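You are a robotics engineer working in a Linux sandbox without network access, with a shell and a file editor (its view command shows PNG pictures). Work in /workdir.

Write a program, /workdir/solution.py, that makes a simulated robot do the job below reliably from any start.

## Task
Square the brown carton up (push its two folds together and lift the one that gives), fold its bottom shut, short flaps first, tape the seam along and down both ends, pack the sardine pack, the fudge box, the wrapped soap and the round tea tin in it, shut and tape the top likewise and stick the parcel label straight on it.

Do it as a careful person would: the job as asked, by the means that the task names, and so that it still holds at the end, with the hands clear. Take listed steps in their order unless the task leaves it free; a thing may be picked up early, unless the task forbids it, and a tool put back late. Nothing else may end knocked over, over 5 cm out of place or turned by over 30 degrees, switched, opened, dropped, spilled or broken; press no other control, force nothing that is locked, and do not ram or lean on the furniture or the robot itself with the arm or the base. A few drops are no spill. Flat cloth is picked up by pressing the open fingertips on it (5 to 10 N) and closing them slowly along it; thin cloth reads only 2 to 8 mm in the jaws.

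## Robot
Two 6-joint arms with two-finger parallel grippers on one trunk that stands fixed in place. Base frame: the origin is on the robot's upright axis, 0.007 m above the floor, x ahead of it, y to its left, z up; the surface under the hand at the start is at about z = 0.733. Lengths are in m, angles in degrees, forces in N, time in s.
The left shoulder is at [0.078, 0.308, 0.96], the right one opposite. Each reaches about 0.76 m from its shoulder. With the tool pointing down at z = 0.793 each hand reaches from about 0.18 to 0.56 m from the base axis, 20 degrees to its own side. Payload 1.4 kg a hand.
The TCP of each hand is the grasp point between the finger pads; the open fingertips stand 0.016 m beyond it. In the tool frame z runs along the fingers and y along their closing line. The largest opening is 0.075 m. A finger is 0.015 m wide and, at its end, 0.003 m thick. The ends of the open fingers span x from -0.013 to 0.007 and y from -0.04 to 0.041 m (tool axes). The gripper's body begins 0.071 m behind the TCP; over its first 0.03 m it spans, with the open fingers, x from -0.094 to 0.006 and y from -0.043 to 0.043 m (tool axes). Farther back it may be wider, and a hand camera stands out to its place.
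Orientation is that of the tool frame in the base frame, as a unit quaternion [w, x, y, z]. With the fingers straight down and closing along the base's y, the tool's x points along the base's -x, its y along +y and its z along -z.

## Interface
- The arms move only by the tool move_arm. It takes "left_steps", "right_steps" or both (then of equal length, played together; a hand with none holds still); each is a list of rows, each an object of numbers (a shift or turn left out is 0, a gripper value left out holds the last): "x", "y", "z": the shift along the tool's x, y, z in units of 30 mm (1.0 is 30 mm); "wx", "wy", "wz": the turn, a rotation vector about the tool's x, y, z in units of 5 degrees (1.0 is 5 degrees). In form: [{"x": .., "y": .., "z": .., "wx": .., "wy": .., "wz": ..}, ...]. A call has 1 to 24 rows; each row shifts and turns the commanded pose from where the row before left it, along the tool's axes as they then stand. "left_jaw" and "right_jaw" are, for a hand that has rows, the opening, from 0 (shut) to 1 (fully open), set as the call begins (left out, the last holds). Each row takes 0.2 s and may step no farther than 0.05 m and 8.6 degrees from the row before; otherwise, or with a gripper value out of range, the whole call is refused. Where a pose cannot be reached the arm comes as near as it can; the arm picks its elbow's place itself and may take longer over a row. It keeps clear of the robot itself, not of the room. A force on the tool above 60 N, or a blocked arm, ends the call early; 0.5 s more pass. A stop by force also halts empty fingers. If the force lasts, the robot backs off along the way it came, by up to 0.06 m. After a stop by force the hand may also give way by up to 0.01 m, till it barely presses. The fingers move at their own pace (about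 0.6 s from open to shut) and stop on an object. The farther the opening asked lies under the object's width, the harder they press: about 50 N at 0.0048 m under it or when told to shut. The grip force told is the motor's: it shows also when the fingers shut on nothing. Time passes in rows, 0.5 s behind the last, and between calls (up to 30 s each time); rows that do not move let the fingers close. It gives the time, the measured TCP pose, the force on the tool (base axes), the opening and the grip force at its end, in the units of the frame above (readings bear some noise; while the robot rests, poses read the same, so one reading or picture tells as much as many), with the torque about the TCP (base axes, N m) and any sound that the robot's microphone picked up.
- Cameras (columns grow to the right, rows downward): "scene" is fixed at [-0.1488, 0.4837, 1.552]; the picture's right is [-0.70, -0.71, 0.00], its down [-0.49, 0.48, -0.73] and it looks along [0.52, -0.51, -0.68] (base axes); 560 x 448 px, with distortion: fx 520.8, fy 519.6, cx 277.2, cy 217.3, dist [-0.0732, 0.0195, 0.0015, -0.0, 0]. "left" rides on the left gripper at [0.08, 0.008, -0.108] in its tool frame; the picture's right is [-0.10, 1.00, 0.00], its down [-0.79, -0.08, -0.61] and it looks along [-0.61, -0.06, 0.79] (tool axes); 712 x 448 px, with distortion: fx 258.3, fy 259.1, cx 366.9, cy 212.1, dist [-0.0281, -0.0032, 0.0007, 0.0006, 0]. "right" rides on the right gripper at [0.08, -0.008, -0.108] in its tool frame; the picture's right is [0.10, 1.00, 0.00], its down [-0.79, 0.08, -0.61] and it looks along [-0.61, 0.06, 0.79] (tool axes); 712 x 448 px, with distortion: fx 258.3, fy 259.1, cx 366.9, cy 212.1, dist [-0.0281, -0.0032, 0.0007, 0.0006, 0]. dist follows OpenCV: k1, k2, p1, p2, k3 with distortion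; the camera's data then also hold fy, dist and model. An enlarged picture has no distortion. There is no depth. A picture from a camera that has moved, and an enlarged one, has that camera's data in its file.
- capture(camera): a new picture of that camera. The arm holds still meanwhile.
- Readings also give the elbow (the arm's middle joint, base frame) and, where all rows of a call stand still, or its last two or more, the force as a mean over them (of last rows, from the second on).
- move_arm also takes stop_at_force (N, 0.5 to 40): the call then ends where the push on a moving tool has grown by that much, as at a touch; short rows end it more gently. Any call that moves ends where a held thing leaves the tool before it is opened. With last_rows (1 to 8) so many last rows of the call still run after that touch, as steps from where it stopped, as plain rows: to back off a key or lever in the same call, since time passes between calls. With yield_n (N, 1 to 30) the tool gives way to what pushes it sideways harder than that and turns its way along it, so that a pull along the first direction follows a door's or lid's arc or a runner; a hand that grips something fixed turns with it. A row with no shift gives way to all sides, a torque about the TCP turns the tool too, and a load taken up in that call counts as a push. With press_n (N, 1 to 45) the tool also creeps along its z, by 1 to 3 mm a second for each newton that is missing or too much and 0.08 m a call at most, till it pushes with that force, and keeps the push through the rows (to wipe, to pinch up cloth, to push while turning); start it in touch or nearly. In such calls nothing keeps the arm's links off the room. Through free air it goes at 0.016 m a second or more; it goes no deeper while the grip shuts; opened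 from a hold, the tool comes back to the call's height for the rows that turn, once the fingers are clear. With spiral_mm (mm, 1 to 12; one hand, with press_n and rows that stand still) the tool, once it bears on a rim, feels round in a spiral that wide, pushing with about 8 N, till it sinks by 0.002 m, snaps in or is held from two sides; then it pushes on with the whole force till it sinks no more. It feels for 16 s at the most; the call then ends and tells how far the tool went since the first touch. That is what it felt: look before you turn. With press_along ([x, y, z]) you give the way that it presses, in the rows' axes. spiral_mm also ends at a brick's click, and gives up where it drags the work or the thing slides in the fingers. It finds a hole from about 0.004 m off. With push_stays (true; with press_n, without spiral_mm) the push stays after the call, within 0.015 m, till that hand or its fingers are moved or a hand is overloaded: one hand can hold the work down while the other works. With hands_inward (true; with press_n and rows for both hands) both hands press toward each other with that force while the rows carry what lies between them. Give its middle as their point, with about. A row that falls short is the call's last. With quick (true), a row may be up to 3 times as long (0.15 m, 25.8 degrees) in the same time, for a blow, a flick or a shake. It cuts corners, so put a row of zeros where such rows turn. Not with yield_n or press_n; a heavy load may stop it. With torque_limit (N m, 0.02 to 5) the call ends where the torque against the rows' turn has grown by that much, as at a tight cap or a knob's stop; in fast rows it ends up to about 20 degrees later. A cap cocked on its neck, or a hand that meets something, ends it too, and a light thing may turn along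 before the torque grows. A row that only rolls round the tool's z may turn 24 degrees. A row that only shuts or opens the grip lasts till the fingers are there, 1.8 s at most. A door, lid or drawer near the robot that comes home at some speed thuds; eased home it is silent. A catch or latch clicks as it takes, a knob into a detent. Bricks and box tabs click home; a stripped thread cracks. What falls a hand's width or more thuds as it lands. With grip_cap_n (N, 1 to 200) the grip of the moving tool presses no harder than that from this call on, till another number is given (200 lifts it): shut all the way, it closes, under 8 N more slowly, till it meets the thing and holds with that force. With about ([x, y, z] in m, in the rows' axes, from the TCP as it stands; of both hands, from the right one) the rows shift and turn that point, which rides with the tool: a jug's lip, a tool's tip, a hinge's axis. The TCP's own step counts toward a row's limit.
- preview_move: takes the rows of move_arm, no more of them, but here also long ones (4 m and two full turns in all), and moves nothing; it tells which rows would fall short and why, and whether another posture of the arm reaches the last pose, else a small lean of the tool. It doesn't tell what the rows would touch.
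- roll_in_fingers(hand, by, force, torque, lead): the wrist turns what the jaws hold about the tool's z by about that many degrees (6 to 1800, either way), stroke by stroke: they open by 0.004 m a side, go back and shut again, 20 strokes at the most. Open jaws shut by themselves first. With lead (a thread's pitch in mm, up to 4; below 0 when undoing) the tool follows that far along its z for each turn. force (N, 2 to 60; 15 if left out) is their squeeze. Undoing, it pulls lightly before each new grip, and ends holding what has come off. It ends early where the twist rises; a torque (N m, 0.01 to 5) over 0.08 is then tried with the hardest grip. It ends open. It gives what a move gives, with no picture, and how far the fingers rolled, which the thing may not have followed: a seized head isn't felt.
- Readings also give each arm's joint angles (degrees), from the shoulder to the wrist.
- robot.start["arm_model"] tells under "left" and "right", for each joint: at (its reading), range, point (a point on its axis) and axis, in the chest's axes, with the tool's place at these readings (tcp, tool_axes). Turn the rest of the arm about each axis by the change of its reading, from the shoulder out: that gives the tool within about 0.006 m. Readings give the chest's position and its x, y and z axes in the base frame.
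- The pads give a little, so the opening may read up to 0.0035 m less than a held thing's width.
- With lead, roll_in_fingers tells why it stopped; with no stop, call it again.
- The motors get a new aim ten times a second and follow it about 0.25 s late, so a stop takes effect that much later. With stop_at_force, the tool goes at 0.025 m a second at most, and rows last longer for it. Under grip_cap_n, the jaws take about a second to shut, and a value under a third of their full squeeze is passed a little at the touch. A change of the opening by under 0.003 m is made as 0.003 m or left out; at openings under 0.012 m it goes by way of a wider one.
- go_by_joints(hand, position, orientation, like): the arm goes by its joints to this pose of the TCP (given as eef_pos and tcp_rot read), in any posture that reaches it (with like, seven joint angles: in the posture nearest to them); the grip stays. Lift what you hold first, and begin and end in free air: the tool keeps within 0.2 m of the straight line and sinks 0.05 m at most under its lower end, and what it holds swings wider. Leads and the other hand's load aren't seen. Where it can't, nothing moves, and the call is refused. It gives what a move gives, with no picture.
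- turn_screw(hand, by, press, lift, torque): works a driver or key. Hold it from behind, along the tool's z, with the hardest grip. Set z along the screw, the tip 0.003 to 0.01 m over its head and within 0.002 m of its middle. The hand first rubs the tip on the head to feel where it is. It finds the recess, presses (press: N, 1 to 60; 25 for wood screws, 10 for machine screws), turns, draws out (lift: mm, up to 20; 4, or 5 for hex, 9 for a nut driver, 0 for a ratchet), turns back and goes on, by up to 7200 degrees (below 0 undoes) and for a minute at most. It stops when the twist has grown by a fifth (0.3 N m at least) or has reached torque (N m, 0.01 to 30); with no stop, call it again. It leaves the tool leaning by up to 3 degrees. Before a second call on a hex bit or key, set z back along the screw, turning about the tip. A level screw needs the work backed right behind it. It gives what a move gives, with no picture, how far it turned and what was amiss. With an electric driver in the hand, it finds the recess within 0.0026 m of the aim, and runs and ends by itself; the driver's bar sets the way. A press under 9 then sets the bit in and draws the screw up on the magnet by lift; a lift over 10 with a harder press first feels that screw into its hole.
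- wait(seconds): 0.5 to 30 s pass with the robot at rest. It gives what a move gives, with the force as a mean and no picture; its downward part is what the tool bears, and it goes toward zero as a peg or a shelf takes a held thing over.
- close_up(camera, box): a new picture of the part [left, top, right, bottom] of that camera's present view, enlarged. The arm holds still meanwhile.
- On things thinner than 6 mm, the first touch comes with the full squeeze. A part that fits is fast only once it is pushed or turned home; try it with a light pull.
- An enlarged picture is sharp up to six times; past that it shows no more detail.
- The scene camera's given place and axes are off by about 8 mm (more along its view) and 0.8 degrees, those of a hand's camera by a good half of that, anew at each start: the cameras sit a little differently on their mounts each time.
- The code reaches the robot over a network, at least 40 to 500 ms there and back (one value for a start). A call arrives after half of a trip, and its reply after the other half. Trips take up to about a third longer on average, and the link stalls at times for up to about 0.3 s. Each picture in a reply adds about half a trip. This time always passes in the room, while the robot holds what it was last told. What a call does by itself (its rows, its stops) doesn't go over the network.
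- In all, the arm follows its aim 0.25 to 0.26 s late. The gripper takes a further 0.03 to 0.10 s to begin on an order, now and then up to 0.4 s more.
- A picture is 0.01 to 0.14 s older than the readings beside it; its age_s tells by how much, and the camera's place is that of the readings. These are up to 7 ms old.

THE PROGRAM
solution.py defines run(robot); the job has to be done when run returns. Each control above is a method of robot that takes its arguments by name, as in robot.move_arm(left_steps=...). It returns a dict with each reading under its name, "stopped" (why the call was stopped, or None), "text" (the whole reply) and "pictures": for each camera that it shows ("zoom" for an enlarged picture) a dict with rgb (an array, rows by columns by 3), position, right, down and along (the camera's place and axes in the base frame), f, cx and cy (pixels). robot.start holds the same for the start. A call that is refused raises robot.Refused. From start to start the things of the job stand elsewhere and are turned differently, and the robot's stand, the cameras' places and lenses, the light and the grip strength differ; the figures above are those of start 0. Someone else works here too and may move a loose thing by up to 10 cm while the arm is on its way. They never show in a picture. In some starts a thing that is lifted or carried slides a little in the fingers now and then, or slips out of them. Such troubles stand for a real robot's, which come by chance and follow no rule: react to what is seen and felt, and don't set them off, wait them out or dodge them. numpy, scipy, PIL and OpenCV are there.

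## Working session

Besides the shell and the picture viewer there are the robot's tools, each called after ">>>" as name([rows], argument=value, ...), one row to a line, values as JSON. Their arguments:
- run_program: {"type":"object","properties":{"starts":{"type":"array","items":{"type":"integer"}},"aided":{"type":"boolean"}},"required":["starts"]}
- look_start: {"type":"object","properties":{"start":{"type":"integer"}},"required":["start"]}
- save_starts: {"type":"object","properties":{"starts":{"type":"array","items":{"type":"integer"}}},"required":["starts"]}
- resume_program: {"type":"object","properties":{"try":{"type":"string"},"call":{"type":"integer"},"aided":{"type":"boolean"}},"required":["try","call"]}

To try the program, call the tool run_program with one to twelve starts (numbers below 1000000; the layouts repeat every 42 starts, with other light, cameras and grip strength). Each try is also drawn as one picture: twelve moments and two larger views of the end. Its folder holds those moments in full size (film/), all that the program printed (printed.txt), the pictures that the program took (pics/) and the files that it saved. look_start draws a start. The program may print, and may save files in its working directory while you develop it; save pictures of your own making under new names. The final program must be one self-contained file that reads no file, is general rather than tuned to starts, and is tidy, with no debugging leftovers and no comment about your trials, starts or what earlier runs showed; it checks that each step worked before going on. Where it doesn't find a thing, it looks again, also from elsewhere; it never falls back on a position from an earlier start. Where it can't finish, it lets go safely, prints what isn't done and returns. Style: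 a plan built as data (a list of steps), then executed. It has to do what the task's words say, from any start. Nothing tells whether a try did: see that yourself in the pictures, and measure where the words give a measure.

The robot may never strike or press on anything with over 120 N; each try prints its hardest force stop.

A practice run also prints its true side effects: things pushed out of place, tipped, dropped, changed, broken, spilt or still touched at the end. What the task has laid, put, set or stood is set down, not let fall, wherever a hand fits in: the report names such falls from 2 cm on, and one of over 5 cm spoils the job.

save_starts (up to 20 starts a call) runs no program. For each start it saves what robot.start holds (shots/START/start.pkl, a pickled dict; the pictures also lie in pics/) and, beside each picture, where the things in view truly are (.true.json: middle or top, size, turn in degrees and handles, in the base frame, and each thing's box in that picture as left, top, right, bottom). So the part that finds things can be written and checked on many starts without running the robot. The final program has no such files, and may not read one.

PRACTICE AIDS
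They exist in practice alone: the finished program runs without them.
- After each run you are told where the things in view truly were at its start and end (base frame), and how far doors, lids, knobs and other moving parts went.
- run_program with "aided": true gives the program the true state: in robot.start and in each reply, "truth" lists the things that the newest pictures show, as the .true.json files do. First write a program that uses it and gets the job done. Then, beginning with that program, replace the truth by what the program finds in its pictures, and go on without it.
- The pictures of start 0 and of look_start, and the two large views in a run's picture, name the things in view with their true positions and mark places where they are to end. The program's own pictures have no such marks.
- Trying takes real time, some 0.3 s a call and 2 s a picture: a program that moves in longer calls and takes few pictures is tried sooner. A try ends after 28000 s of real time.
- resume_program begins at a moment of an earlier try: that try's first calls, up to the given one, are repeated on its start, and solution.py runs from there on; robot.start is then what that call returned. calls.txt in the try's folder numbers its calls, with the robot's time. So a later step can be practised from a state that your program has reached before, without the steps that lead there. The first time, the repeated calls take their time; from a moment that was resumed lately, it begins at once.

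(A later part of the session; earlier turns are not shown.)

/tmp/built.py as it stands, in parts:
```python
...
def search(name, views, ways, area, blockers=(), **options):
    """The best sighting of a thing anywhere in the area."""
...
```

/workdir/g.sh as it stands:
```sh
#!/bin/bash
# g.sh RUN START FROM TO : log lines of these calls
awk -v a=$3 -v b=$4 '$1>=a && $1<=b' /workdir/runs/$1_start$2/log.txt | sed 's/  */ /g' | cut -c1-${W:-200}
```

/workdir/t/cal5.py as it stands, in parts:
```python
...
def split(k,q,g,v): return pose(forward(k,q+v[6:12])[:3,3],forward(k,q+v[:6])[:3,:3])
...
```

```bash
cd /workdir; W=190 ./g.sh 129 108 826 1275 | grep -v "  down \|gripped\|lifted\|seen sardine\|seen fudge\|seen wrapped\|seen tea" | head -120
```

```text
827 seen carton 0.74/0.74 206 [356 -255 135] yaw 120 roll 179 pitch 0 c 90 top [2 2 1 2] bot [86 39 86 53] ERR [-0 1 1] -0.7 [0 2 1 1 0 -1 -1 -1 0]
827 shift 36.2 0 36.2 ((l 0) (r 0.4)) [360 -250] 120 0
833 seen carton 0.83/0.83 311 [356 -255 135] yaw 120 roll 180 pitch 0 c 90 top [1 2 2 2] bot [87 40 84 52] ERR [-1 1 1] -0.6 [0 0 0 1 1 -1 -0 -4 -0]
838 ([356 -255 135] (([-2 3 -5] [5 -9 1]) ([1 -2 3] [-5 8 1]))) TRUE [356 -257 134] yaw 121 roll 180 pitch 0 c 90 top [1 1 0 1] bot [87 40 88 52]
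840 ([356 -255 147] (([-2 4 1] [4 -7 2]) ([-1 -2 -5] [-4 8 -1]))) TRUE [357 -257 147] yaw 121 roll 180 pitch -3 c 90 top [1 1 0 1] bot [87 40 88 52]
842 ([360 -250 147] (([-0 4 2] [4 -7 2]) ([-0 -3 -2] [-5 8 -0]))) TRUE [359 -253 145] yaw 122 roll -176 pitch -3 c 90 top [1 1 0 1] bot [88 40 88 52]
845 ([360 -250 135] (([-0 4 -6] [7 -11 -2]) ([2 -1 1] [-3 10 -0]))) TRUE [358 -255 137] yaw 121 roll -178 pitch 0 c 90 top [1 2 0 1] bot [87 40 88 52]
853 seen carton 0.83/0.83 503 [356 -254 134] yaw 120 roll 180 pitch 0 c 91 top [2 3 1 1] bot [86 41 88 51] ERR [0 2 1] -0.6 [1 2 1 0 -0 -1 1 1 -1]
853 STEP 10 set_for_taping | sim 1695 wall 2933 cpu 428
856 seen tape gun 0.76/0.83 28 [128 -873 29] -13 ERR [12 14 3] 8.9 []
856 pick tape gun ((r 1.7))
862 seen tape gun 0.74/0.74 92 [113 -888 29] -23 ERR [-3 -1 3] -0.6 []
862 pick tape gun ((r 0.1))
866 seen tape gun 0.74/0.74 119 [113 -887 29] -23 ERR [-3 -0 3] -0.6 []
874 held tape gun 0.714 88 [1 0 -4] [0 -3 -0] (ERR [-2 -0 7] roller [-2 -1 -1])
877 seen carton 0.80/0.80 417 [356 -255 134] yaw 120 roll 180 pitch 0 c 91 top [2 3 0 1] bot [86 41 87 52] ERR [0 2 1] -0.8 [0 2 1 -0 -0 -1 1 -0 -0]
877 tape ((r 0) (l 0.8) (left 4.93 margin 4 lack [0 0 0.5 0.3 0.3 0 0.2 0.2 0 0 0] q [-42 55 -53 71 -44 -114]))
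885 held tape gun 0.558 176 [3 -1 2] [0 3 0] (ERR [-2 -1 -1] roller [-2 -1 -1])
888 seen carton 0.89/0.89 282 [355 -254 135] yaw 121 roll -180 pitch 0 c 91 top [2 3 0 2] bot [85 40 85 51] ERR [-1 3 1] -0.3 [0 2 1 -0 0 -2 -0 -3 -2]
888 tape ((r 0) (l 0.7) (left 4.16 margin 2 lack [0 0 0.5 0.3 0.3 0 0.3 0.3 0 0 0] q [-43 58 -61 77 -41 -114]))
895 held tape gun 0.567 182 [1 -1 -1] [-0 -0 0] (ERR [-2 -2 -1] roller [-2 -1 -1])
897 strain left:(145 26) 8
900 seen carton 0.96/0.96 220 [348 -258 134] yaw 121 roll 180 pitch 0 c 91 top [2 3 1 1] bot [90 88 90 89] ERR [-1 1 1] -0.3 [0 2 2 0 1 -0 -2 -0 -1]
901 roll [-172 -42] [-170 1 -43] [-0 0 1] 
903 roll [-156 -55] [-154 -2 -54] [-0 1 0] 
904 roll [-141 -67] [-140 -2 -66] [-0 1 1] 
905 roll [-137 -67] [-130 -1 -64] [6 0 -0] 
906 roll [-137 -48] [-130 -2 -53] [6 2 1] 
907 roll [-137 -30] [-130 -3 -30] [6 2 1] rip
908 roll [-137 -11] [-130 -2 -12] [6 2 1] rip
908 rips 2 of 3
909 roll [-137 -27] [-129 -1 -23] [7 1 1] rip
910 roll [-137 -45] [-129 -2 -45] [7 1 1] rip
911 roll [-137 -64] [-129 -3 -64] [8 1 0] 
912 roll [-137 -64] [-129 -2 -64] [8 1 1] 
913 roll [-137 -45] [-129 -1 -47] [7 1 1] 
914 roll [-137 -27] [-128 -1 -30] [7 1 2] rip
915 roll [-137 -8] [-128 -0 -9] [7 1 1] rip
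915 again 4
916 roll [-137 -13] [-137 -0 -10] [1 1 0] 
917 roll [-136 1] [-131 1 4] [0 1 1] 
918 roll [-135 15] [-129 1 18] [0 1 0] 
919 roll [-121 15] [-112 0 14] [-1 1 1] 
920 roll [-107 15] [-102 -0 18] [-0 1 1] 
922 roll [-107 13] [-103 0 9] [-0 0 -5] rip
925 roll [-112 13] [-110 0 8] [-1 1 -5] rip
925 rips 2 of 0
927 roll [-92 13] [-103 -3 9] [0 1 -6] 
929 roll [-72 13] [-73 -2 9] [0 1 -5] rip
930 roll [-52 13] [-52 -1 9] [0 1 -4] rip
931 roll [-31 13] [-31 -2 9] [0 2 -4] rip
932 roll [-11 13] [-9 -0 9] [0 1 -4] rip
934 roll [9 13] [11 -1 9] [0 2 -5] rip
934 rips 5 of 6
936 roll [-11 13] [-11 1 8] [-1 1 -7] rip
937 roll [-32 13] [-30 -1 8] [-1 2 -7] rip
939 roll [-53 13] [-54 0 8] [-1 1 -7] rip
940 roll [-73 13] [-70 -1 8] [-1 2 -7] rip
941 roll [-94 13] [-92 -0 8] [-1 2 -7] rip
943 roll [-115 13] [-114 1 8] [-1 1 -7] rip
944 roll [-115 13] [-115 1 8] [-1 1 -7] 
946 roll [-94 13] [-109 -2 9] [0 1 -7] 
948 roll [-73 13] [-79 -2 9] [1 1 -8] rip
949 roll [-53 13] [-52 -1 8] [1 1 -8] rip
950 roll [-32 13] [-33 -2 8] [1 1 -8] rip
951 roll [-11 13] [-8 -1 8] [0 2 -6] rip
953 roll [9 13] [10 -1 8] [1 1 -8] rip
953 again 11
958 seen carton 0.86/0.86 227 [348 -260 135] yaw 121 roll 180 pitch 0 c 90 top [2 3 1 1] bot [90 90 90 90] ERR [0 -0 2] -0.3 [0 2 3 0 0 -0 -0 0 -0]
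958 second ((left 5.54 margin 6 lack [0 0 0.7 0.4 0.4 0 0 0 0 0 0] q [-42 54 -52 75 -46 -108]))
963 strain left:(152 27) 5
966 seen carton 0.86/0.86 198 [347 -259 135] yaw 121 roll 180 pitch 0 c 90 top [2 3 1 1] bot [90 90 90 90] ERR [-1 1 2] -0.4 [0 2 3 0 0 -0 -0 0 -0]
967 roll [30 13] [31 -3 9] [0 2 -4] rip
969 roll [50 13] [53 -2 9] [0 1 -5] rip
970 roll [70 13] [71 -1 10] [0 0 -6] rip
972 roll [91 13] [91 -3 10] [0 1 -6] rip
976 roll [113 13] [107 1 9] [1 1 -5] rip
976 rips 5 of 5
978 roll [112 13] [116 -1 11] [-0 -0 -1] 
979 roll [126 12] [129 1 6] [-0 -0 -0] 
981 roll [139 12] [140 -1 14] [0 0 0] 
983 roll [139 -12] [141 -2 -9] [-1 -0 -2] 
985 roll [137 -12] [114 4 -4] [-9 -6 -6] rip
987 roll [137 -30] [89 3 -26] [-11 -10 -8] rip
987 FAILED tape the tape gun's roller left its way (tape:143 lay_tape:101 roll:94)
990 at failure TRUE [377 -293 134] yaw 129 roll 180 pitch 0 c 90 top [0 -0 0 0] bot [90 90 90 90]
1002 seen carton 0.75/0.75 317 [376 -293 136] yaw 128 roll 180 pitch 0 c 91 top [2 2 1 1] bot [90 90 90 90] ERR [-1 0 2] -0.8 [1 2 2 1 1 -0 -0 0 -0]
1008 seen carton 0.74/0.74 324 [376 -294 135] yaw 128 roll 179 pitch 0 c 91 top [2 2 1 1] bot [90 90 90 90] ERR [-1 -0 2] -0.8 [1 2 2 1 1 -0 -0 -0 -0]
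1011 held tape gun 0.526 132 [1 1 -1] [-0 -1 1] (ERR [-0 -4 1] roller [-1 -3 -4])
1011 put tape gun ((r 0.2)) [4 -733 766]
1016 down 16 [1 0 -1] [0 0 -1]
1017 down 0 [-1 -1 -5] [0 -1 -4]
1022 seen tape gun 0.67/0.67 130 [177 -799 34] -12 ERR [-4 -1 8] -1 []
1022 gun is off by 7 0.854
1025 seen carton 0.70/0.70 301 [375 -294 135] yaw 128 roll 179 pitch 0 c 91 top [2 1 1 1] bot [90 90 90 90] ERR [-1 -0 2] -0.7 [1 1 1 1 1 -0 -0 -0 -0]
1025 shift 35.5 79.7 35.5 ((l 0) (r 2.1)) [361 -251] 121 0
1031 seen carton 0.76/0.76 210 [375 -293 136] yaw 128 roll -180 pitch 0 c 91 top [1 1 2 1] bot [90 90 90 90] ERR [-1 0 2] -0.5 [0 1 1 1 0 -0 -0 -0 -0]
1036 ([375 -294 135] (([-3 0 -3] [6 -8 0]) ([2 -3 7] [-7 8 1]))) TRUE [376 -294 134] yaw 129 roll 180 pitch 0 c 90 top [0 -0 0 0] bot [90 90 90 90]
1038 ([375 -294 147] (([-2 1 4] [5 -7 2]) ([2 -4 -1] [-6 7 -0]))) TRUE [377 -293 146] yaw 129 roll -180 pitch -4 c 90 top [0 -0 0 0] bot [90 90 90 90]
1040 ([361 -251 147] (([-1 3 1] [4 -7 3]) ([2 -2 -2] [-4 9 -1]))) TRUE [361 -254 149] yaw 122 roll -175 pitch -3 c 90 top [0 -0 0 0] bot [90 90 90 90]
1043 ([361 -251 135] (([1 5 -6] [6 -10 -1]) ([1 0 2] [-5 10 0]))) TRUE [360 -256 139] yaw 122 roll -176 pitch 0 c 90 top [0 -0 0 0] bot [90 90 90 90]
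1051 seen carton 0.76/0.76 418 [354 -258 135] yaw 122 roll 180 pitch 0 c 91 top [2 2 1 1] bot [90 90 90 90] ERR [-1 1 1] -0.6 [0 1 2 0 0 -0 -0 -0 -0]
1051 STEP 10 set_for_taping | sim 1969 wall 3353 cpu 444
1054 pick tape gun ((r 0.2))
1059 seen tape gun 0.68/0.68 192 [177 -797 33] -12 ERR [-3 -0 7] -0.7 []
1064 call move_arm stopped in row 7 (right hand): the held thing left the tool; the commanded pose is now the measured one ()
1064 FAILED tape stopped in row 7 (right hand): the held thing left the tool; the commanded pose is now the measured one (tape:118 take_gun:136 take:127 move:182 play:159)
1067 at failure TRUE [355 -259 134] yaw 123 roll -180 pitch 0 c 90 top [0 1 0 1] bot [90 90 90 90]
1079 seen carton 0.76/0.76 416 [353 -258 135] yaw 123 roll -180 pitch 0 c 91 top [2 2 1 1] bot [90 78 89 88] ERR [-2 1 1] -0.4 [0 2 1 0 1 -0 -13 -1 -2]
1082 seen tape gun 0.72/0.72 141 [192 -771 29] 6 ERR [11 23 3] 11.8 []
1088 seen carton 0.79/0.79 241 [353 -260 135] yaw 123 roll 180 pitch 0 c 90 top [2 2 1 2] bot [90 86 89 88] ERR [-2 -0 1] -0.4 [0 2 1 1 1 -0 -5 -1 -2]
1088 shift 14.4 0.349 14.4
1088 STEP 10 set_for_taping | sim 2033 wall 3426 cpu 462
1091 pick tape gun ((r 0.8))
1096 seen tape gun 0.68/0.68 119 [178 -795 29] -7 ERR [-2 -1 3] -1.1 []
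1096 pick tape gun ((r 0))
1101 seen tape gun 0.71/0.71 174 [178 -794 29] -7 ERR [-3 -0 3] -0.7 []
1109 held tape gun 0.669 148 [1 -0 -0] [0 -0 0] (ERR [-1 0 4] roller [-2 -1 3])
1112 seen carton 0.72/0.72 316 [352 -260 135] yaw 123 roll 179 pitch 1 c 90 top [2 2 1 2] bot [90 87 89 73] ERR [-2 -0 1] -0.3 [0 2 2 1 1 -0 -4 -1 -17]
1112 tape ((r 0.1) (l 1) (left 5.53 margin 5 lack [0 0 0.7 0.4 0.4 0 0 0 0 0 0] q [-43 53 -53 76 -41 -111]))
```

```bash
cd /workdir; cat p/taper.py
```

```text
from gunner import *

# ---------------------------------------------------------------- taping

# The roller's way: along the seam and above it, the gun's backward lean, and the push along the seam and upward.
# It goes lightly round the edges, where a push would make it jump.
END = LENGTH / 2 + CARD / 2 + ROLLER
TAPE_WAY = np.array([(-END - 0.05, -0.03, 12, 0, 0), (-END - 0.004, -0.067, 12, 0, 0), (-END, -0.067, 12, 6.2, 0), (-END, -0.011, 12, 6.2, 0),
                     (-END, -0.013, 12, 1, 0), (-END + 0.002, 0.015, 14, 0.5, 0), (-0.107, ROLLER + 0.002, 16, 0.5, 0),
                     (-0.107, ROLLER, 16, 0.5, -6), (-0.112, ROLLER, 16, 0, -6), (0.009, ROLLER, 16, 0.7, -6),
                     (0.091, ROLLER, -25, 0.7, -6), (0.113, ROLLER, -30, 0, -6), (0.112, ROLLER, -30, 0, -1), (END + 0.002, 0.012, -40, 0, 0),
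                     (END + 0.002, -0.012, -45, 0, 0), (END, -0.012, -45, -5.4, 0), (END, -0.066, -45, -5.4, 0), (END + 0.004, -0.066, -45, 0, 0),
                     (END + 0.045, -0.066, -31, 0, 0)])

# The tape is heard to pay out once for each such length. The roller goes by these, since sounds close together are heard as one.
RIP = 0.02

# The way's stretches: from which row to which, and how often the tape is heard if it sticks all along: one way, and to and fro.
UP_WALL, OVER_EDGE, FIRST_HALF = (0, 3, 3, 3), (3, 8, 0, 0), (8, 9, 6, 11)
SECOND_HALF, DOWN_WALL, CUT = (9, 11, 5, 9), (11, 16, 3, 3), (16, 18, 0, 0)
HANDOVER = SECOND_HALF[0]

# The left hand holds first on both long flaps, then beside the seam; steeply and with both pads, else it slides or digs in.
# The jaws' opening; and the choices for the far fingertip's place along and across the seam, and the hand's heading, tilt and roll.
FIRST_HOLD = OPEN, grid((0.065, 0.08), [-OPEN / 2], [0], range(0, 37, 4), [180])
SECOND_HOLD = 0.055, grid((0.06, 0.08, 0.1), [-0.074], range(45, 91, 5), range(31, 48, 4), [0])


def gun_poses(S, way):
    return S @ pose(way[:, :1] * X + way[:, 1:2] * Z, rot(Y, -way[:, 2]) @ axes(Y, -Z))


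class Taper(Gunner):
    """Tapes a seam with the gun in the right hand, while the left one holds the carton."""

    def taping(self):
        """The errand of taking the gun in a grip that reaches all along the seam."""
        grips, prefer = gun_grips(True)
        stages = [Stage(gun @ GUN_HOLD @ grips @ turn(Y, slid), 0, ()) for gun in gun_poses(seam_frame(self.carton), TAPE_WAY) for slid in (-3, 3)]
        prefer = prefer + np.minimum(2 * self.rate("right", stages, stay=0), DOABLE)
        return Errand("tape gun", grips, prefer - prefer.min())

    def hold_for(self, S, moments, opening, choices):
        """The left hand's best way to press on the shut carton while the gun passes."""
        along, _, head, tilt, roll = choices.T
        turns, solids = rot(Z, -head) @ rot(Y, 180 + tilt) @ rot(Z, roll), self.solids("carton", "tape gun")
        poses = S @ tip_at(choices[:, :3] * [1, 1, 0] + opening / 2 * np.abs(turns[:, :, 1]) * [-1, 1, 0], turns)
        stages = [Stage(P, opening, solids + gun, other=q) for P, some in ((pose(0.075 * Z) @ poses, moments[:1]), (poses, moments)) for gun, q in some]
        return self.choose("left", stages, ((tilt - 25) / 30) ** 2 + np.maximum(0, tilt - 39) / 5 + 10 * (along - along.min()))

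    def tape_plan(self, carton, grip):
        """The right hand's way with the gun, and the left hand's two holds."""
        S, held = seam_frame(carton), balls_round(shape("tape gun", Thing(pose())), grip)
        guns = gun_poses(S, TAPE_WAY)
        way = self.choose("right", [Stage(gun @ grip, 0.022, self.solids("carton", "tape gun"), held=held) for gun in guns], stay=0)
        bulk = [solid._replace(half=np.add(solid.half, 0.012 * bool(solid.colour))) for solid in shape("tape gun", Thing(pose()))]
        passing = [(moved(gun, bulk), q) for gun, q in zip(guns, self.arms["right"].inverse(way.poses)[0])][HANDOVER:]
        return way, self.hold_for(S, passing[:1], *FIRST_HOLD), self.hold_for(S, passing, *SECOND_HOLD)

    def set_for_taping(self, attempt, end):
        """Set the carton so that the gun gets all along its seam. If the gun is in the hand already, it is put back for this only at need."""
        def cost(carton, grip=GUN_HOLD @ gun_grips(True)[0][2]):
            return max(0, np.dot([choice.cost for choice in self.tape_plan(carton, grip)], [3, 1, 1]) - 3.5)

        if self.load["right"].name:
            folded = flap_angles(self.watch(free=["left"]), LONG, end).min() > AJAR - 5
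            if folded and cost(self.carton, inv(self.load["right"].thing.pose)) < 2 * FAIR:
                return
            self.return_gun(0)
            if not folded:
                raise Failed("a long flap has risen")
        elif self.gun_amiss()[0] > 0.1 and attempt < 2:
            self.return_gun(0)
        self.set_handy(attempt, yaw=TAPING, further_cost=cost)

    def roll(self, S, way):
        """Run the roller through these rows of its way. Where it presses, it follows the card as that yields, and is held back if it runs ahead.

        It inches up to the seam's ends, so as not to shoot over them."""
        grip, plane = inv(self.load["right"].thing.pose), S[:3, :3:2]
        for start, goal in zip(way, way[1:]):
            for step in np.linspace(start, goal, max(1, round(np.linalg.norm((goal - start)[:2]) / RIP + 0.2)) + 1)[1:]:
                gun, push, inward = gun_poses(S, step[None])[0], plane @ step[3:], plane @ np.sign(np.trunc(step[3:] / 3))
                sunk = np.clip((self.point("right") - gun[:3, 3]) @ inward, -0.006, 0.014) if self.push["right"] @ inward > 3 else 0.006
                onward = plane @ np.sign(np.trunc((goal - start)[:2] / 0.01)) * inward.any()
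                gun = pose(sunk * inward + 0.8 * min(0, self.lag("right") @ onward) * onward) @ gun
                heard = len(self.sounds)  #D
                tries, share = (5, 0.35) if inward[2] < -0.5 and abs(step[0]) > 0.11 else (2, 1.0)
                self.creep({"right": gun @ grip}, 0.004, tries, 4, {"right": unit(push)}, share, speed=0.04, push={"right": push})
                log("     roll", mm(step[:2]), mm(apply(inv(S), self.point("right"))), (self.effort("right") @ S[:3, :3]).round(), self.sounds[heard:].replace("heard: ", ""))  #D
                if self.opening("right") < 0.012:
                    raise Failed("the tape gun slipped out of the jaws")
                if inward.any() and np.linalg.norm(self.lag("right") @ S[:3, :3] / [0.032, 0.02, 0.032]) > 1:
                    raise Failed("the tape gun's roller left its way")

    def lay_tape(self, S, *stretches):
        """Roll along stretches, and to and fro over each, farther and more firmly, if too little tape paid out. Gives whether it stuck all along."""
        stuck = True
        for first, last, once, twice in stretches:
            way = TAPE_WAY[first:last + 1]
            self.roll(S, way)
            log("   rips", self.sounds.count("rip"), "of", once)  #D
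            firm, lacking = way[np.abs(way[:, 3:] - way[-1, 3:]).max(1) < 1] * [1, 1, 1, 1.25, 1.4], self.sounds.count("rip") < once
            on_wall = np.abs(firm[:, 3:4]) > 1
            for _ in range(2):
                if lacking:
                    firm, self.sounds = firm + np.where(on_wall, [0, 0.003, 0, 0, 0], firm * [0.025, 0, 0, 0, 0]), ""
                    self.roll(S, [*(np.where(on_wall, 1, [1, 1, 1, -1, 1]) * firm)[::-1], *firm])
                    log("   again", self.sounds.count("rip"))  #D
                    lacking = self.sounds.count("rip") < twice
            stuck, self.sounds = stuck and not lacking, ""
        return stuck

    def tape(self, attempt, end):
        """Press the long flaps shut, and lay tape up one end of the carton, along the seam and down the other end."""
        self.shut.discard(end)
        if not self.load["right"].name:
            self.take_gun(self.taping())
        for _ in range(2):
            way, first, second = self.tape_plan(self.watch(free=["left"]), inv(self.load["right"].thing.pose))
            log("   tape", why(way, first, second))  #D
            self.come_to([way, first], (None, OPEN))
            self.check_held("right")
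        self.move({"left": pose(0.035 * Z) @ first.poses[1]}, 0.05)
        self.creep({"left": first.poses[1]}, 0.005, 2, loose={"left": Z}, speed=GENTLY, push={"left": -20 * Z})
        carton = self.watch(bent(self.carton, {(wall, end): 90 for wall in WALLS}), free=())
        if flap_angles(carton, LONG, end).min() < 78:
            raise Failed("the long flaps did not go down")
        S, self.things["carton"] = seam_frame(carton), bent(carton, {(wall, end): 90 for wall in WALLS})
        self.shut.add(end)
        self.load["right"] = self.load["right"]._replace(point=self.load["right"].thing.pose[:3, 3])
        self.sounds = ""
        stuck = self.lay_tape(S, UP_WALL, OVER_EDGE, FIRST_HALF)
        self.ease(*SIDES, right=-6 * Z)
        self.move({"left": first.poses[0]}, 0.05)
        second = self.tape_plan(self.watch(free=()), inv(self.load["right"].thing.pose))[2]
        log("   second", why(second))  #D
        self.come_to([second], SECOND_HOLD[:1], 2 * DOABLE)
        self.move({"left": pose(0.03 * Z) @ second.poses[1]})
        self.creep({"left": second.poses[1]}, 0.004, 2, loose={"left": Z}, speed=0.035)
        self.move({"left": second.poses[1]}, rest=3, push={"left": (0.7 * len(self.packed) - 20) * Z})
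        S = seam_frame(self.watch(free=()))
        stuck &= self.lay_tape(S, SECOND_HALF, DOWN_WALL, CUT)
        self.load["right"] = self.load["right"]._replace(point=TIP)
        self.lift_off("left")
        log("   lifted off", mm(self.lag("left")), self.effort("left").round())  #D
        self.lookout("left", S[:3, 3], 0.5, 0.45)
        if not stuck:
            raise Failed("the tape did not stick all along")
```

```bash
cd /workdir; W=170 ./g.sh 129 44 640 680; echo; W=170 ./g.sh 129 44 1470 1505; echo;  W=190 ./g.sh 129 108 1150 1166;  W=190 ./g.sh 129 108 1255 1275; grep -E "^(98[1-7]|96[2-3]) " runs/129_start108/read.txt
```

```text
640 roll [-94 13] [-102 -3 6] [0 0 -9] 
642 roll [-73 13] [-81 -1 5] [1 -1 -9] rip
644 roll [-53 13] [-55 -0 5] [1 -1 -9] rip
645 roll [-32 13] [-32 0 5] [1 -1 -9] rip
646 roll [-11 13] [-10 0 5] [1 -1 -9] rip
647 roll [9 13] [10 1 5] [1 -1 -8] rip
647 again 11
652 seen carton 0.79/0.79 226 [382 -210 136] yaw 128 roll -180 pitch 0 c 88 top [2 2 1 0] bot [90 90 90 90] ERR [1 -3 2] -0.3 [0 1 1 1 -0 -0 -0 -0 -0]
652 second ((l 2.1))
657 strain left:(137 25) 5
660 seen carton 0.80/0.80 220 [380 -210 136] yaw 129 roll -180 pitch 0 c 88 top [2 2 1 1] bot [90 90 90 90] ERR [-1 -3 2] -0 [0 2 1 1 0 -0 -0 -0 -0]
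661 roll [30 13] [29 -1 5] [1 -0 -6] rip
663 roll [50 13] [54 -0 5] [-0 1 -5] rip
664 roll [70 13] [67 0 7] [0 -0 -7] rip
665 roll [91 13] [90 1 7] [-0 -2 -8] rip
669 roll [113 13] [111 1 8] [-1 -3 -9] rip
669 rips 5 of 5
670 roll [112 13] [112 -1 10] [0 1 -1] 
671 roll [126 12] [127 2 7] [-0 -1 -0] 
672 roll [139 12] [138 2 11] [-1 -2 -1] 
673 roll [139 -12] [137 0 -9] [0 -1 -0] 
675 roll [137 -12] [124 -0 1] [-9 -5 -6] rip
677 roll [137 -30] [124 -10 -1] [-12 -6 -12] 
677 FAILED tape the tape gun's roller left its way (tape:143 lay_tape:101 roll:94)
680 at failure TRUE [381 -208 135] yaw 129 roll -180 pitch 0 c 88 top [1 0 -0 0] bot [90 90 90 90]

1475 held tape gun 0.551 203 [6 -1 -3] [0 0 -0] (ERR [-1 -2 -2] roller [-3 -4 -2])
1478 seen carton 0.81/0.81 267 [391 -229 51] yaw 130 roll 0 pitch 0 c 88 top [87 45 87 54] bot [90 90 90 90] ERR [-2 -1 0] -0.2 [-0 -2 -2 -2 1 0 -0 0 -0]
1478 tape ((r 0) (l 0.1) (l 1.5))
1485 held tape gun 0.551 206 [0 -1 -2] [0 -1 -0] (ERR [-1 -2 -2] roller [-1 -3 -2])
1487 strain left:(158 27) 8
1490 seen carton 0.88/0.88 223 [391 -229 51] yaw 130 roll 0 pitch 0 c 88 top [90 89 87 89] bot [90 90 90 90] ERR [-2 -2 1] -0.4 [-0 0 -1 -3 -2 0 -0 0 -0]
1492 roll [-172 -42] [-174 -1 -42] [-0 0 0] 
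1494 roll [-156 -55] [-160 -3 -52] [-0 0 -0] 
1495 roll [-141 -67] [-141 -2 -63] [-0 -0 -1] 
1496 roll [-137 -67] [-131 -1 -65] [6 -0 -1] rip
1498 roll [-137 -48] [-132 -3 -44] [6 2 1] snap, rip
1499 roll [-137 -30] [-132 -3 -32] [6 2 1] rip
1501 lag [79 -65 -24] [1 2 -2]
1501 FAILED tape the right hand was held up (tape:133 lay_tape:101 roll:89 creep:187 move:182 play:169)
1504 at failure TRUE [393 -227 50] yaw 130 roll 0 pitch 0 c 88 top [90 90 90 90] bot [90 90 90 90]

1150 roll [-112 13] [-109 1 8] [-0 -0 -6] rip
1150 rips 2 of 0
1152 roll [-92 13] [-100 -2 9] [1 -1 -8] rip
1153 roll [-72 13] [-75 -1 9] [1 -1 -7] rip
1155 roll [-52 13] [-54 -0 9] [1 -0 -6] rip
1156 roll [-31 13] [-30 0 8] [1 -1 -7] rip
1157 roll [-11 13] [-9 0 8] [1 -0 -7] rip
1159 roll [9 13] [11 1 8] [1 -0 -7] rip
1159 rips 6 of 6
1164 seen carton 0.77/0.77 255 [368 -286 137] yaw 123 roll 180 pitch 0 c 91 top [2 2 2 2] bot [90 90 90 90] ERR [-2 -3 3] -0.5 [1 2 2 1 1 0 -0 0 -0]
1164 second ((left 20.6 margin -1 lack [0 0 0.8 0.5 0.5 0.1 0.1 0.1 0 0 0] q [-44 57 -59 73 -39 -119]))
1164 FAILED tape the left hand lacks reach or room (tape:138 come_to:182)
1257 held tape gun 0.571 207 [7 -1 -2] [-0 0 -0] (ERR [-2 -1 -2] roller [-3 -0 -2])
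1260 seen carton 0.74/0.74 249 [354 -259 133] yaw 122 roll -180 pitch 0 c 90 top [2 2 1 2] bot [89 77 93 101] ERR [-2 1 -1] -0.2 [0 2 1 1 1 -1 -13 3 11]
1260 tape ((r 0.2) (l 0.9) (left 5.84 margin 3 lack [0 0 0.7 0.4 0.4 0 0 0 0 0 0] q [-42 56 -58 79 -42 -109]))
1266 held tape gun 0.583 202 [-0 -0 -1] [-0 -0 0] (ERR [-2 -1 -1] roller [-2 0 -1])
1268 strain left:(139 23) 7
1269 strain left:(124 19) 1
1272 seen carton 0.76/0.76 248 [361 -268 133] yaw 122 roll -180 pitch 0 c 90 top [2 2 1 2] bot [90 78 90 89] ERR [0 3 -1] -0.2 [0 2 2 0 0 0 -13 0 -2]
1272 FAILED tape the long flaps did not go down (tape:128)
1275 at failure TRUE [360 -270 134] yaw 122 roll 180 pitch 0 c 90 top [0 0 0 2] bot [90 90 90 90]
1275 LEFT ()
962 l [359 -167 940] q [42 53 57 55 46 105] F [1 -3 4] w 54.9 0 r [392 -314 1107] q [-27 -16 112 32 32 -11] F [-1 -1 0] w 21.7 60
963 l [356 -164 930] q [42 53 57 56 46 105] F [-2 0 22] w 54.9 0 r [392 -314 1107] q [-27 -16 112 32 32 -11] F [0 -1 1] w 21.7 60
981 l [356 -164 930] q [42 53 57 56 46 105] F [-3 2 21] w 54.9 0 r [234 -52 1099] q [84 -23 123 25 152 -5] F [4 -6 -8] w 21.7 60
982 l [356 -164 930] q [42 53 57 56 46 105] F [-3 2 22] w 54.9 0 r [227 -38 1070] q [87 -19 128 18 156 -7] F [0 0 -1] w 21.7 60
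983 l [356 -164 930] q [42 53 57 56 46 105] F [-2 1 21] w 54.9 0 r [227 -39 1067] q [87 -18 128 18 156 -6] F [1 0 -1] w 21.7 60
984 l [356 -164 930] q [42 53 57 56 46 105] F [-3 2 21] w 54.9 0 r [233 -55 1061] q [86 -20 131 18 156 -10] F [-4 7 -3] w 21.7 60
985 l [356 -164 930] q [42 53 57 56 46 105] F [-4 2 20] w 54.9 0 r [236 -64 1071] q [84 -25 131 18 154 -9] F [-5 7 -2] w 21.7 60
986 l [358 -166 930] q [42 53 57 55 46 104] F [-2 1 20] w 54.9 0 r [243 -79 1041] q [82 -25 138 15 153 -12] F [-6 8 -1] w 21.7 60
987 l [358 -166 930] q [42 53 57 55 46 104] F [-3 1 19] w 54.9 0 r [252 -86 1050] q [80 -29 140 10 152 -14] F [-6 7 0] w 21.7 60
```

```bash
cd /workdir; grep -E "^(149[5-9]|150[0-2]) " runs/129_start44/read.txt | sed 's/ l \[.* r \[/ r [/'; grep -E "^(67[2-7]) " runs/129_start44/read.txt | sed 's/ l \[.* r \[/ r [/'; python3 - <<'E'
import re,glob
for f in sorted(glob.glob('/workdir/runs/12[789]_*/log.txt')):
    L=open(f).read().split('\n')
    for i,l in enumerate(L):
        if 'roll [139 -12]' in l:
            o=[]
            for x in L[i:i+7]:
                m=re.search(r'^(\d+) +roll \[(.*?)\] \[(.*?)\] \[(.*?)\](.*)',x)
                if m and len(o)<5: o.append(f"{m.group(3)}/{m.group(4)}{'*' if 'rip' in m.group(5) else ''}")
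                elif 'rips' in x or 'FAILED' in x: o.append(x.split(None,1)[1][:22])
            print(f.split('/')[-2][2:].replace('start',''),' | '.join(o))
E
```

```text
1495 r [532 -390 968] q [-27 27 93 23 28 -35] F [8 -8 -4] w 21.8 58
1496 r [524 -383 966] q [-27 25 96 21 28 -35] F [10 -12 -4] w 22.0 58
1497 r [526 -379 983] q [-26 23 94 23 28 -35] F [4 -5 -9] w 21.8 58
1498 r [525 -380 988] q [-26 24 93 25 28 -36] F [-1 2 -8] w 21.8 58
1499 r [527 -381 1000] q [-26 23 90 29 29 -35] F [2 -2 -9] w 21.8 58
1500 r [526 -380 1028] q [-26 22 85 34 29 -35] F [6 -4 -6] w 21.8 58
1501 r [487 -353 1011] q [-26 21 89 42 26 -28] F [-1 -1 -1] w 21.8 58
672 r [231 -14 1111] q [84 -22 122 15 144 -16] F [2 -6 -8] w 21.8 57
673 r [224 -4 1082] q [87 -18 128 7 148 -19] F [1 0 0] w 21.8 58
674 r [228 -10 1084] q [87 -19 128 6 149 -21] F [-7 9 0] w 21.8 58
675 r [230 -14 1090] q [86 -20 129 5 149 -22] F [-7 9 3] w 21.8 58
676 r [233 -16 1091] q [86 -22 132 -2 149 -25] F [-9 9 8] w 21.8 58
677 r [233 -15 1091] q [86 -22 133 -3 149 -25] F [-8 6 10] w 21.8 58
7_31 139 -1 -10/0 -0 -0 | 129 3 -13/-6 -2 -1* | 129 -0 -26/-7 -3 -3 | 129 -1 -49/-7 -2 -2* | 129 -1 -69/-6 0 -1 | rips 2 of 3
7_31 137 -1 -9/-1 -1 -1 | 128 3 -12/-7 -3 -2* | 127 -2 -27/-6 -0 -1* | 128 -3 -45/-6 -1 -1* | 128 -1 -67/-6 0 -1* | rips 5 of 3
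7_32 139 1 -11/-1 -2 -2 | 128 2 -8/-9 -5 -4* | 127 1 -30/-8 -3 -3* | 128 -1 -45/-8 -3 -4* | 128 -1 -64/-8 -2 -3 | rips 3 of 3
7_32 137 1 -11/-1 -2 -2 | 129 2 -9/-8 -4 -3* | 129 1 -27/-8 -3 -3* | 129 1 -47/-8 -3 -2* | 129 2 -66/-7 -3 -2* | rips 4 of 3
7_33 138 -0 -10/-1 -2 -2 | 128 2 -11/-8 -4 -3* | 128 -1 -28/-7 -2 -2* | 128 -1 -45/-7 -3 -3* | 128 -1 -64/-7 -2 -3 | rips 3 of 3
7_33 138 1 -13/-1 -1 -2 | 128 3 -10/-8 -3 -4* | 129 1 -26/-8 -3 -4* | 129 0 -48/-8 -4 -4* | 129 -0 -67/-8 -3 -3* | rips 4 of 3
7_34 137 -0 -13/0 1 -0 | 130 -1 -13/-7 -1 -1* | 131 -1 -29/-8 -2 -3* | 131 -1 -45/-7 -2 -3* | 131 -1 -64/-7 -2 -2 | rips 3 of 3
7_34 138 1 -9/1 0 1 | 129 -1 -8/-8 -2 -3* | 130 -4 -28/-6 -0 -2* | 130 -2 -48/-5 0 -0* | 130 -1 -64/-6 -1 -1* | rips 4 of 3
7_35 139 -1 -12/0 0 -0* | 134 0 -12/-8 -3 -3* | 134 -2 -26/-6 -1 -2* | 135 -1 -45/-6 -1 -1* | 135 -1 -65/-5 -0 -1 | rips 4 of 3
7_35 139 -2 -10/1 1 -0 | 135 -0 -13/-7 -2 -2* | 135 -1 -28/-5 1 0* | 135 -1 -47/-5 1 0* | 135 -1 -65/-5 1 -0 | rips 4 of 3
7_35 139 1 -12/1 1 1 | 134 -0 -13/-6 -0 -1* | 135 -0 -28/-4 1 1* | 135 0 -48/-4 1 1* | 135 -1 -66/-4 2 1 | rips 3 of 3
7_35 137 3 -13/-0 -1 -0 | 133 0 -12/-7 -2 -2* | 133 -0 -29/-6 -1 -1* | 133 1 -47/-7 -2 -1* | 133 1 -66/-6 -1 -1* | rips 4 of 3
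7_37 138 -0 -10/-0 -1 -1 | 130 2 -11/-7 -3 -2* | 131 -3 -29/-6 0 -1* | 131 -2 -47/-5 0 -0* | 132 -2 -66/-5 0 -0 | rips 3 of 3
7_37 140 -1 -9/-1 -0 -1 | 135 0 -10/-9 -4 -3* | 137 -1 -28/-6 -0 -1* | 137 -1 -44/-6 0 -0* | 137 -1 -62/-5 1 -0* | rips 4 of 3
7_38 137 2 -10/-1 -2 -1 | 130 0 -10/-8 -3 -3* | 131 -0 -27/-8 -3 -3* | 131 1 -45/-7 -2 -2* | 132 0 -64/-7 -2 -2 | rips 3 of 3
7_38 140 -4 -8/0 1 -1 | 131 -2 -10/-5 0 -1* | 131 -4 -28/-5 2 -0* | 132 -3 -46/-5 2 0* | 133 -3 -65/-5 2 0* | rips 4 of 3
7_39 141 -2 -10/-1 -2 -1 | 129 -0 -11/-6 -2 -1* | 129 -1 -27/-7 -3 -2* | 129 0 -45/-7 -3 -2* | 129 0 -64/-7 -2 -2 | rips 3 of 3
7_39 139 -1 -11/-0 -1 -1 | 131 -0 -11/-7 -2 -2* | 131 -1 -28/-7 -2 -2* | 131 -1 -45/-7 -2 -2* | 131 -1 -63/-7 -2 -2* | rips 4 of 3
7_40 139 -2 -9/-0 0 -1 | 125 -1 -11/-6 -1 -2* | 125 -3 -30/-7 -1 -2* | 127 -3 -46/-8 -3 -3* | 126 -3 -64/-7 -2 -2 | rips 3 of 3
7_40 141 -5 -9/1 3 1 | 128 2 -12/-6 -1 -1* | 128 -1 -28/-6 -1 -2* | 129 -2 -46/-5 1 -0* | 129 -2 -65/-5 1 -0* | rips 4 of 3
7_41 135 0 -10/2 3 2 | 125 3 -10/-3 2 2* | 126 -2 -29/-4 3 1* | 126 -2 -45/-4 3 1* | 126 -2 -63/-4 2 1 | rips 3 of 3
7_41 136 0 -11/-0 -1 -1 | 127 4 -12/-7 -3 -2* | 127 -1 -28/-6 -1 -1* | 127 -1 -47/-6 -1 -1* | 127 -1 -66/-6 -1 -1* | rips 4 of 3
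8_109 138 -1 -10/-1 -2 -2 | 126 1 -7/-8 -5 -5* | 126 -1 -28/-7 -2 -2* | 126 -1 -45/-7 -2 -3* | 126 -1 -64/-7 -2 -3 | rips 3 of 3
8_43 139 -1 -11/-1 -1 -1 | 126 1 -10/-5 -0 -1* | 126 -1 -27/-7 -3 -3* | 126 -1 -45/-7 -2 -2* | 127 -2 -63/-7 -2 -2 | rips 3 of 3
8_43 137 1 -10/0 -0 -0 | 129 -1 -10/-6 -0 -1* | 130 0 -31/-7 -2 -2* | 130 0 -47/-7 -2 -2* | 129 0 -66/-7 -2 -2* | rips 4 of 3
8_45 140 -2 -12/-0 0 -0 | 129 3 -10/-9 -5 -4* | 128 -1 -28/-9 -4 -5* | 128 -0 -47/-8 -3 -4* | 129 -0 -67/-8 -3 -3 | rips 3 of 3
8_45 138 -2 -9/2 4 1 | 129 2 -10/-6 -1 -2* | 130 -4 -28/-5 2 -2* | 130 -3 -47/-5 1 -1* | 130 -3 -66/-5 1 -1* | rips 4 of 3
8_62 140 -1 -10/-1 -1 -1 | 129 -2 -9/-6 0 -2* | 129 -3 -28/-6 -0 -3* | 130 -0 -49/-6 -1 -1* | 129 0 -68/-6 -0 -1 | rips 3 of 3
8_62 140 -3 -10/-0 1 -1 | 130 -2 -10/-6 -0 -2* | 131 -3 -29/-6 1 -1* | 132 -3 -46/-5 1 -1* | 132 -2 -66/-5 1 -1* | rips 4 of 3
8_63 138 -0 -12/-0 -0 -1 | 118 4 -12/-9 -5 -4* | 98 4 -29/-11 -9 -8* | 99 11 -54/-2 2 2 | 99 8 -59/-6 -4 -3 | rips 2 of 3
8_63 136 1 -13/-1 -1 -1 | 117 7 -11/-8 -5 -4* | 116 2 -30/-8 -4 -3* | 117 2 -50/-8 -3 -3* | 117 2 -68/-6 -1 -1 | rips 3 of 3
8_63 141 -2 -11/-0 -1 -1 | 124 -0 -8/-8 -4 -3* | 123 -2 -29/-8 -3 -3* | 123 -2 -48/-8 -3 -3* | 123 -2 -67/-8 -3 -3* | rips 4 of 3
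8_63 138 -0 -9/-0 -1 -0 | 125 2 -9/-7 -2 -2* | 125 -2 -29/-7 -2 -3* | 125 -1 -50/-6 -1 -2* | 125 2 -67/-6 -1 0* | rips 4 of 3
8_64 139 -2 -9/1 1 0 | 128 2 -11/-6 -1 -0* | 129 -3 -28/-5 1 -1* | 130 -2 -49/-5 1 -0* | 130 -0 -65/-5 0 -0 | rips 3 of 3
8_64 139 -2 -11/-0 0 -1 | 129 2 -13/-6 -1 -0* | 130 -3 -27/-5 1 -1* | 131 -2 -48/-5 1 -1* | 131 -1 -66/-5 0 -0* | rips 4 of 3
8_65 139 -0 -11/0 -0 0 | 134 -2 -9/-7 -2 -2* | 134 -3 -28/-5 1 -0* | 135 -3 -45/-5 1 -0* | 135 -1 -64/-5 0 0 | rips 3 of 3
8_65 140 -4 -8/-0 0 -2 | 132 2 -10/-9 -4 -4* | 132 -2 -28/-8 -3 -4* | 132 -3 -46/-6 -1 -2* | 133 -2 -65/-6 -1 -2* | rips 4 of 3
8_69 138 -0 -10/1 1 0 | 119 -0 -6/-5 -1 -2* | 115 -0 -32/-5 -0 -1* | 115 0 -43/-6 -2 -2* | 115 0 -64/-6 -2 -2 | rips 3 of 3
8_69 138 0 -8/-1 -1 -1 | 126 -0 -9/-7 -2 -3* | 125 -1 -29/-7 -2 -3* | 124 -1 -46/-8 -3 -4* | 124 -1 -64/-8 -3 -4* | rips 4 of 3
8_77 139 -0 -12/-0 -1 -0 | 130 2 -11/-7 -3 -2* | 130 -1 -27/-7 -2 -2* | 131 -0 -46/-7 -2 -2* | 130 -0 -64/-6 -2 -1 | rips 3 of 3
8_77 139 3 -14/-2 -2 -2 | 134 -1 -14/-8 -3 -3* | 135 1 -29/-7 -2 -1* | 135 1 -49/-6 -1 -1* | 135 1 -66/-6 -1 -1* | rips 4 of 3
8_78 137 2 -11/-1 -1 -1 | 129 0 -11/-7 -1 -2* | 129 -1 -29/-7 -2 -3* | 129 -1 -48/-6 -1 -2* | 130 -1 -65/-6 -1 -2 | rips 3 of 3
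8_78 138 1 -11/1 1 1 | 130 -3 -8/-6 0 -1* | 130 -2 -30/-7 -2 -3* | 130 -1 -50/-7 -1 -2* | 130 -1 -67/-7 -1 -2* | rips 4 of 3
9_108 141 -2 -9/-1 -0 -2 | 114 4 -4/-9 -6 -6* | 89 3 -26/-11 -10 -8* | FAILED tape the tape g
9_110 137 0 -12/-0 -0 -1 | 126 1 -9/-6 -1 -2* | 126 -3 -28/-6 -1 -2* | 127 -2 -47/-6 -1 -2* | 127 -1 -66/-6 -1 -1 | rips 3 of 3
9_110 137 1 -10/-1 -2 -2 | 127 -2 -9/-7 -2 -3* | 127 -2 -32/-7 -2 -2* | 127 -2 -45/-8 -3 -3* | 127 -3 -66/-8 -2 -3* | rips 4 of 3
9_42 139 0 -10/-0 -2 -1 | 127 2 -12/-5 -2 -0* | 127 -2 -27/-6 -2 -1* | 127 -0 -48/-6 -0 -1* | 128 -0 -66/-5 1 -0 | rips 3 of 3
9_42 137 -2 -8/0 2 -1 | 127 2 -13/-5 1 0* | 126 -3 -27/-5 3 -1* | 126 -1 -46/-4 1 1* | 127 -3 -65/-4 4 1* | rips 4 of 3
9_44 137 0 -9/0 -1 -0 | 124 -0 1/-9 -5 -6* | 124 -10 -1/-12 -6 -12 | FAILED tape the tape g
9_44 139 -1 -9/-1 -3 -1 | 130 2 -12/-9 -6 -4* | 130 1 -26/-9 -6 -5* | 131 2 -46/-9 -6 -4* | 131 1 -62/-9 -6 -4 | rips 3 of 3
9_44 139 -1 -8/-3 -4 -4 | 123 6 -0/-16 -14 -12* | 126 -10 -3/-16 -11 -15 | 129 3 -48/-12 -9 -7* | 129 3 -64/-11 -8 -5* | rips 3 of 3
9_46 138 1 -10/0 -0 -0 | 127 0 -11/-8 -3 -4* | 127 -2 -28/-8 -3 -3* | 127 -2 -46/-8 -3 -3* | 127 -2 -65/-8 -3 -3 | rips 3 of 3
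9_46 138 1 -10/-0 -1 -1 | 130 0 -9/-8 -3 -4* | 131 -2 -28/-7 -1 -3* | 132 -1 -46/-7 -2 -2* | 132 -1 -67/-6 -1 -2* | rips 4 of 3
9_48 138 0 -11/1 1 1 | 129 1 -9/-8 -3 -4* | 130 -2 -29/-7 -2 -2* | 131 -2 -45/-7 -2 -2* | 131 -1 -66/-7 -1 -2 | rips 3 of 3
9_48 140 -3 -11/-0 -0 -1 | 128 2 -9/-9 -5 -4* | 128 1 -27/-10 -6 -5* | 128 -1 -46/-9 -4 -4* | 129 -0 -64/-9 -5 -4* | rips 4 of 3
9_49 141 -1 -12/-2 -3 -2 | 125 3 -9/-9 -5 -5* | 125 -1 -29/-8 -3 -3* | 126 -3 -47/-6 0 -1* | 126 -0 -65/-7 -3 -2 | rips 3 of 3
9_49 138 -2 -10/1 1 0 | 125 2 -8/-8 -3 -3* | 124 -1 -27/-8 -3 -3* | 125 -2 -47/-8 -3 -4* | 125 -2 -63/-8 -3 -4* | rips 4 of 3
9_50 139 -2 -8/-1 -1 -1 | 130 1 -11/-6 -1 -1* | 131 -3 -28/-5 2 0* | 131 -1 -48/-5 1 -0* | 131 -1 -65/-5 0 -0 | rips 3 of 3
9_50 138 -0 -10/-1 -2 -2 | 130 3 -12/-9 -4 -3* | 130 -2 -26/-8 -3 -3* | 130 -2 -46/-7 -2 -3* | 131 -1 -64/-7 -2 -3* | rips 4 of 3
9_55 138 -1 -11/0 1 -1 | 128 0 -11/-6 -0 -2* | 128 -1 -29/-6 -0 -2* | 128 -2 -46/-5 1 -1* | 128 -2 -65/-5 1 -1 | rips 3 of 3
9_55 140 1 -12/-0 -1 -0 | 130 -3 -9/-6 -1 -3* | 131 -1 -31/-8 -3 -4* | 131 -1 -49/-7 -2 -3* | 131 -1 -65/-7 -2 -3* | rips 4 of 3
9_61 136 0 -13/2 2 1 | 124 2 -11/-5 0 -1* | 124 -1 -30/-5 1 -1* | 124 -1 -47/-5 0 -1* | 125 -1 -66/-5 1 -1 | rips 3 of 3
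9_61 137 -2 -10/2 3 1 | 127 1 -11/-5 1 -0* | 126 -4 -28/-5 2 -1* | 126 -1 -49/-6 0 -1* | 126 -1 -67/-6 -0 -1* | rips 4 of 3
```

```bash
cd /workdir; python3 - <<'E'
import re,glob
rows=[]
for f in sorted(glob.glob('/workdir/runs/12[789]_*/log.txt')):
    L=open(f).read().split('\n')
    for i,l in enumerate(L):
        if 'roll [-141 -67]' in l:
            o=[]
            err=[x for x in L[:i] if 'roller [' in x][-1].split('roller [')[1].split(']')[0].split()[2]
            ce=re.search(r'ERR \[(.*?)\]',[x for x in L[:i] if 'seen carton' in x][-1]).group(1).split()[2]
            for x in L[i+1:i+7]:
                m=re.search(r'^(\d+) +roll \[(.*?)\] \[(.*?)\] \[(.*?)\](.*)',x)
                if m and len(o)<4: o.append(f"{m.group(3).split()[2]}{'*' if 'rip' in m.group(5) else ''}")
            rows.append(f.split('/')[-2][2:].replace('start','')+' '+' '.join(o)+f' e{int(err)-int(ce)}')
for i in range(0,len(rows),4): print(' | '.join(r.ljust(32) for r in rows[i:i+4]))
E
```

```text
7_31 -64 -47* -31* -8* e-2       | 7_31 -66* -49* -33* -13* e1      | 7_32 -64 -50 -31* -11 e2         | 7_32 -65* -50* -30* -11* e3     
7_33 -63 -49* -32* -10* e-3      | 7_33 -63* -55 -33* -13* e-1      | 7_34 -66 -53 -32* -14* e2        | 7_34 -65* -49* -30* -9* e2      
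7_35 -65 -54 -29* -9* e2         | 7_35 -66 -50* -31* -10* e-1      | 7_35 -65 -47* -30* -10* e1       | 7_35 -63* -47* -33* -11* e2     
7_37 -65 -51* -32* -12* e0       | 7_37 -65* -48* -30* -11* e-1     | 7_38 -63 -54 -32* -13* e3        | 7_38 -68* -48* -31* -12* e2     
7_39 -64 -52* -30 -12* e-4       | 7_39 -64* -51* -31* -12* e-2     | 7_40 -64 -50* -30* -12* e0       | 7_40 -65* -47* -31* -10* e0     
7_41 -67 -49* -33* -11* e-1      | 7_41 -63* -49* -30* -11* e0      | 8_109 -63 -53* -28* -11* e-3     | 8_43 -63 -49* -29* -12* e-2     
8_43 -64* -49* -29* -11* e0      | 8_45 -64 -50 -31* -10* e1        | 8_45 -63 -48* -31* -9* e0        | 8_45 -65* -53* -33* -14* e1     
8_62 -65 -50* -31* -9* e0        | 8_62 -65* -52* -32* -11* e0      | 8_63 -69 -50* -32* -13* e1       | 8_63 -67 -49* -32* -12* e1      
8_63 -70 -48* -32* -8* e1        | 8_63 -67 -47* -31* -5* e1        | 8_63 -68 -51* -31* -8* e3        | 8_63 -66* -48* -31* -12* e2     
8_63 -67* -48* -32* -12* e1      | 8_64 -64 -52* -31 -4* e-2        | 8_64 -65* -49* -30 -12* e-1      | 8_65 -64 -52 -29* -11* e6       
8_65 -64* -51* -31* -12* e4      | 8_69 -67 -51* -30 -11* e-2       | 8_69 -65 -49* -27* -14* e-1      | 8_69 -65* -53* -32* -12* e0     
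8_77 -65 -50* -31* -10* e1       | 8_77 -64* -52* -30* -7* e-1      | 8_78 -63 -50* -29* -12* e-1      | 8_78 -63* -50* -31* -13* e1     
9_108 -64 -53 -30* -12* e-2      | 9_108 -65 -51* -27* -10* e-2     | 9_110 -64 -48* -30* -12* e-2     | 9_110 -64* -48* -31* -10* e0    
9_42 -65 -52* -32* -14* e-1      | 9_42 -66* -49* -31* -13* e0      | 9_44 -66 -52* -29* -11* e-2      | 9_44 -66 -52* -31* -11* e-4     
9_44 -65* -44* -32* e-3          | 9_44 -66* -50* -30* -12* e-4     | 9_46 -65 -44* -30* -11* e-3      | 9_46 -64* -49* -30* -12* e-1    
9_48 -65 -51 -26* -10* e0        | 9_48 -65* -51* -31 -12* e0       | 9_49 -64 -54 -30* -11* e-2       | 9_49 -63* -52* -32* -14* e-1    
9_50 -63 -54* -30* -12* e-3      | 9_50 -64* -51* -30* -12* e-3     | 9_55 -64 -50* -32* -12* e0       | 9_55 -65* -50* -32* -13* e1     
9_61 -67 -51 -31* -12* e1        | 9_61 -66* -52* -33* -14* e0     
```

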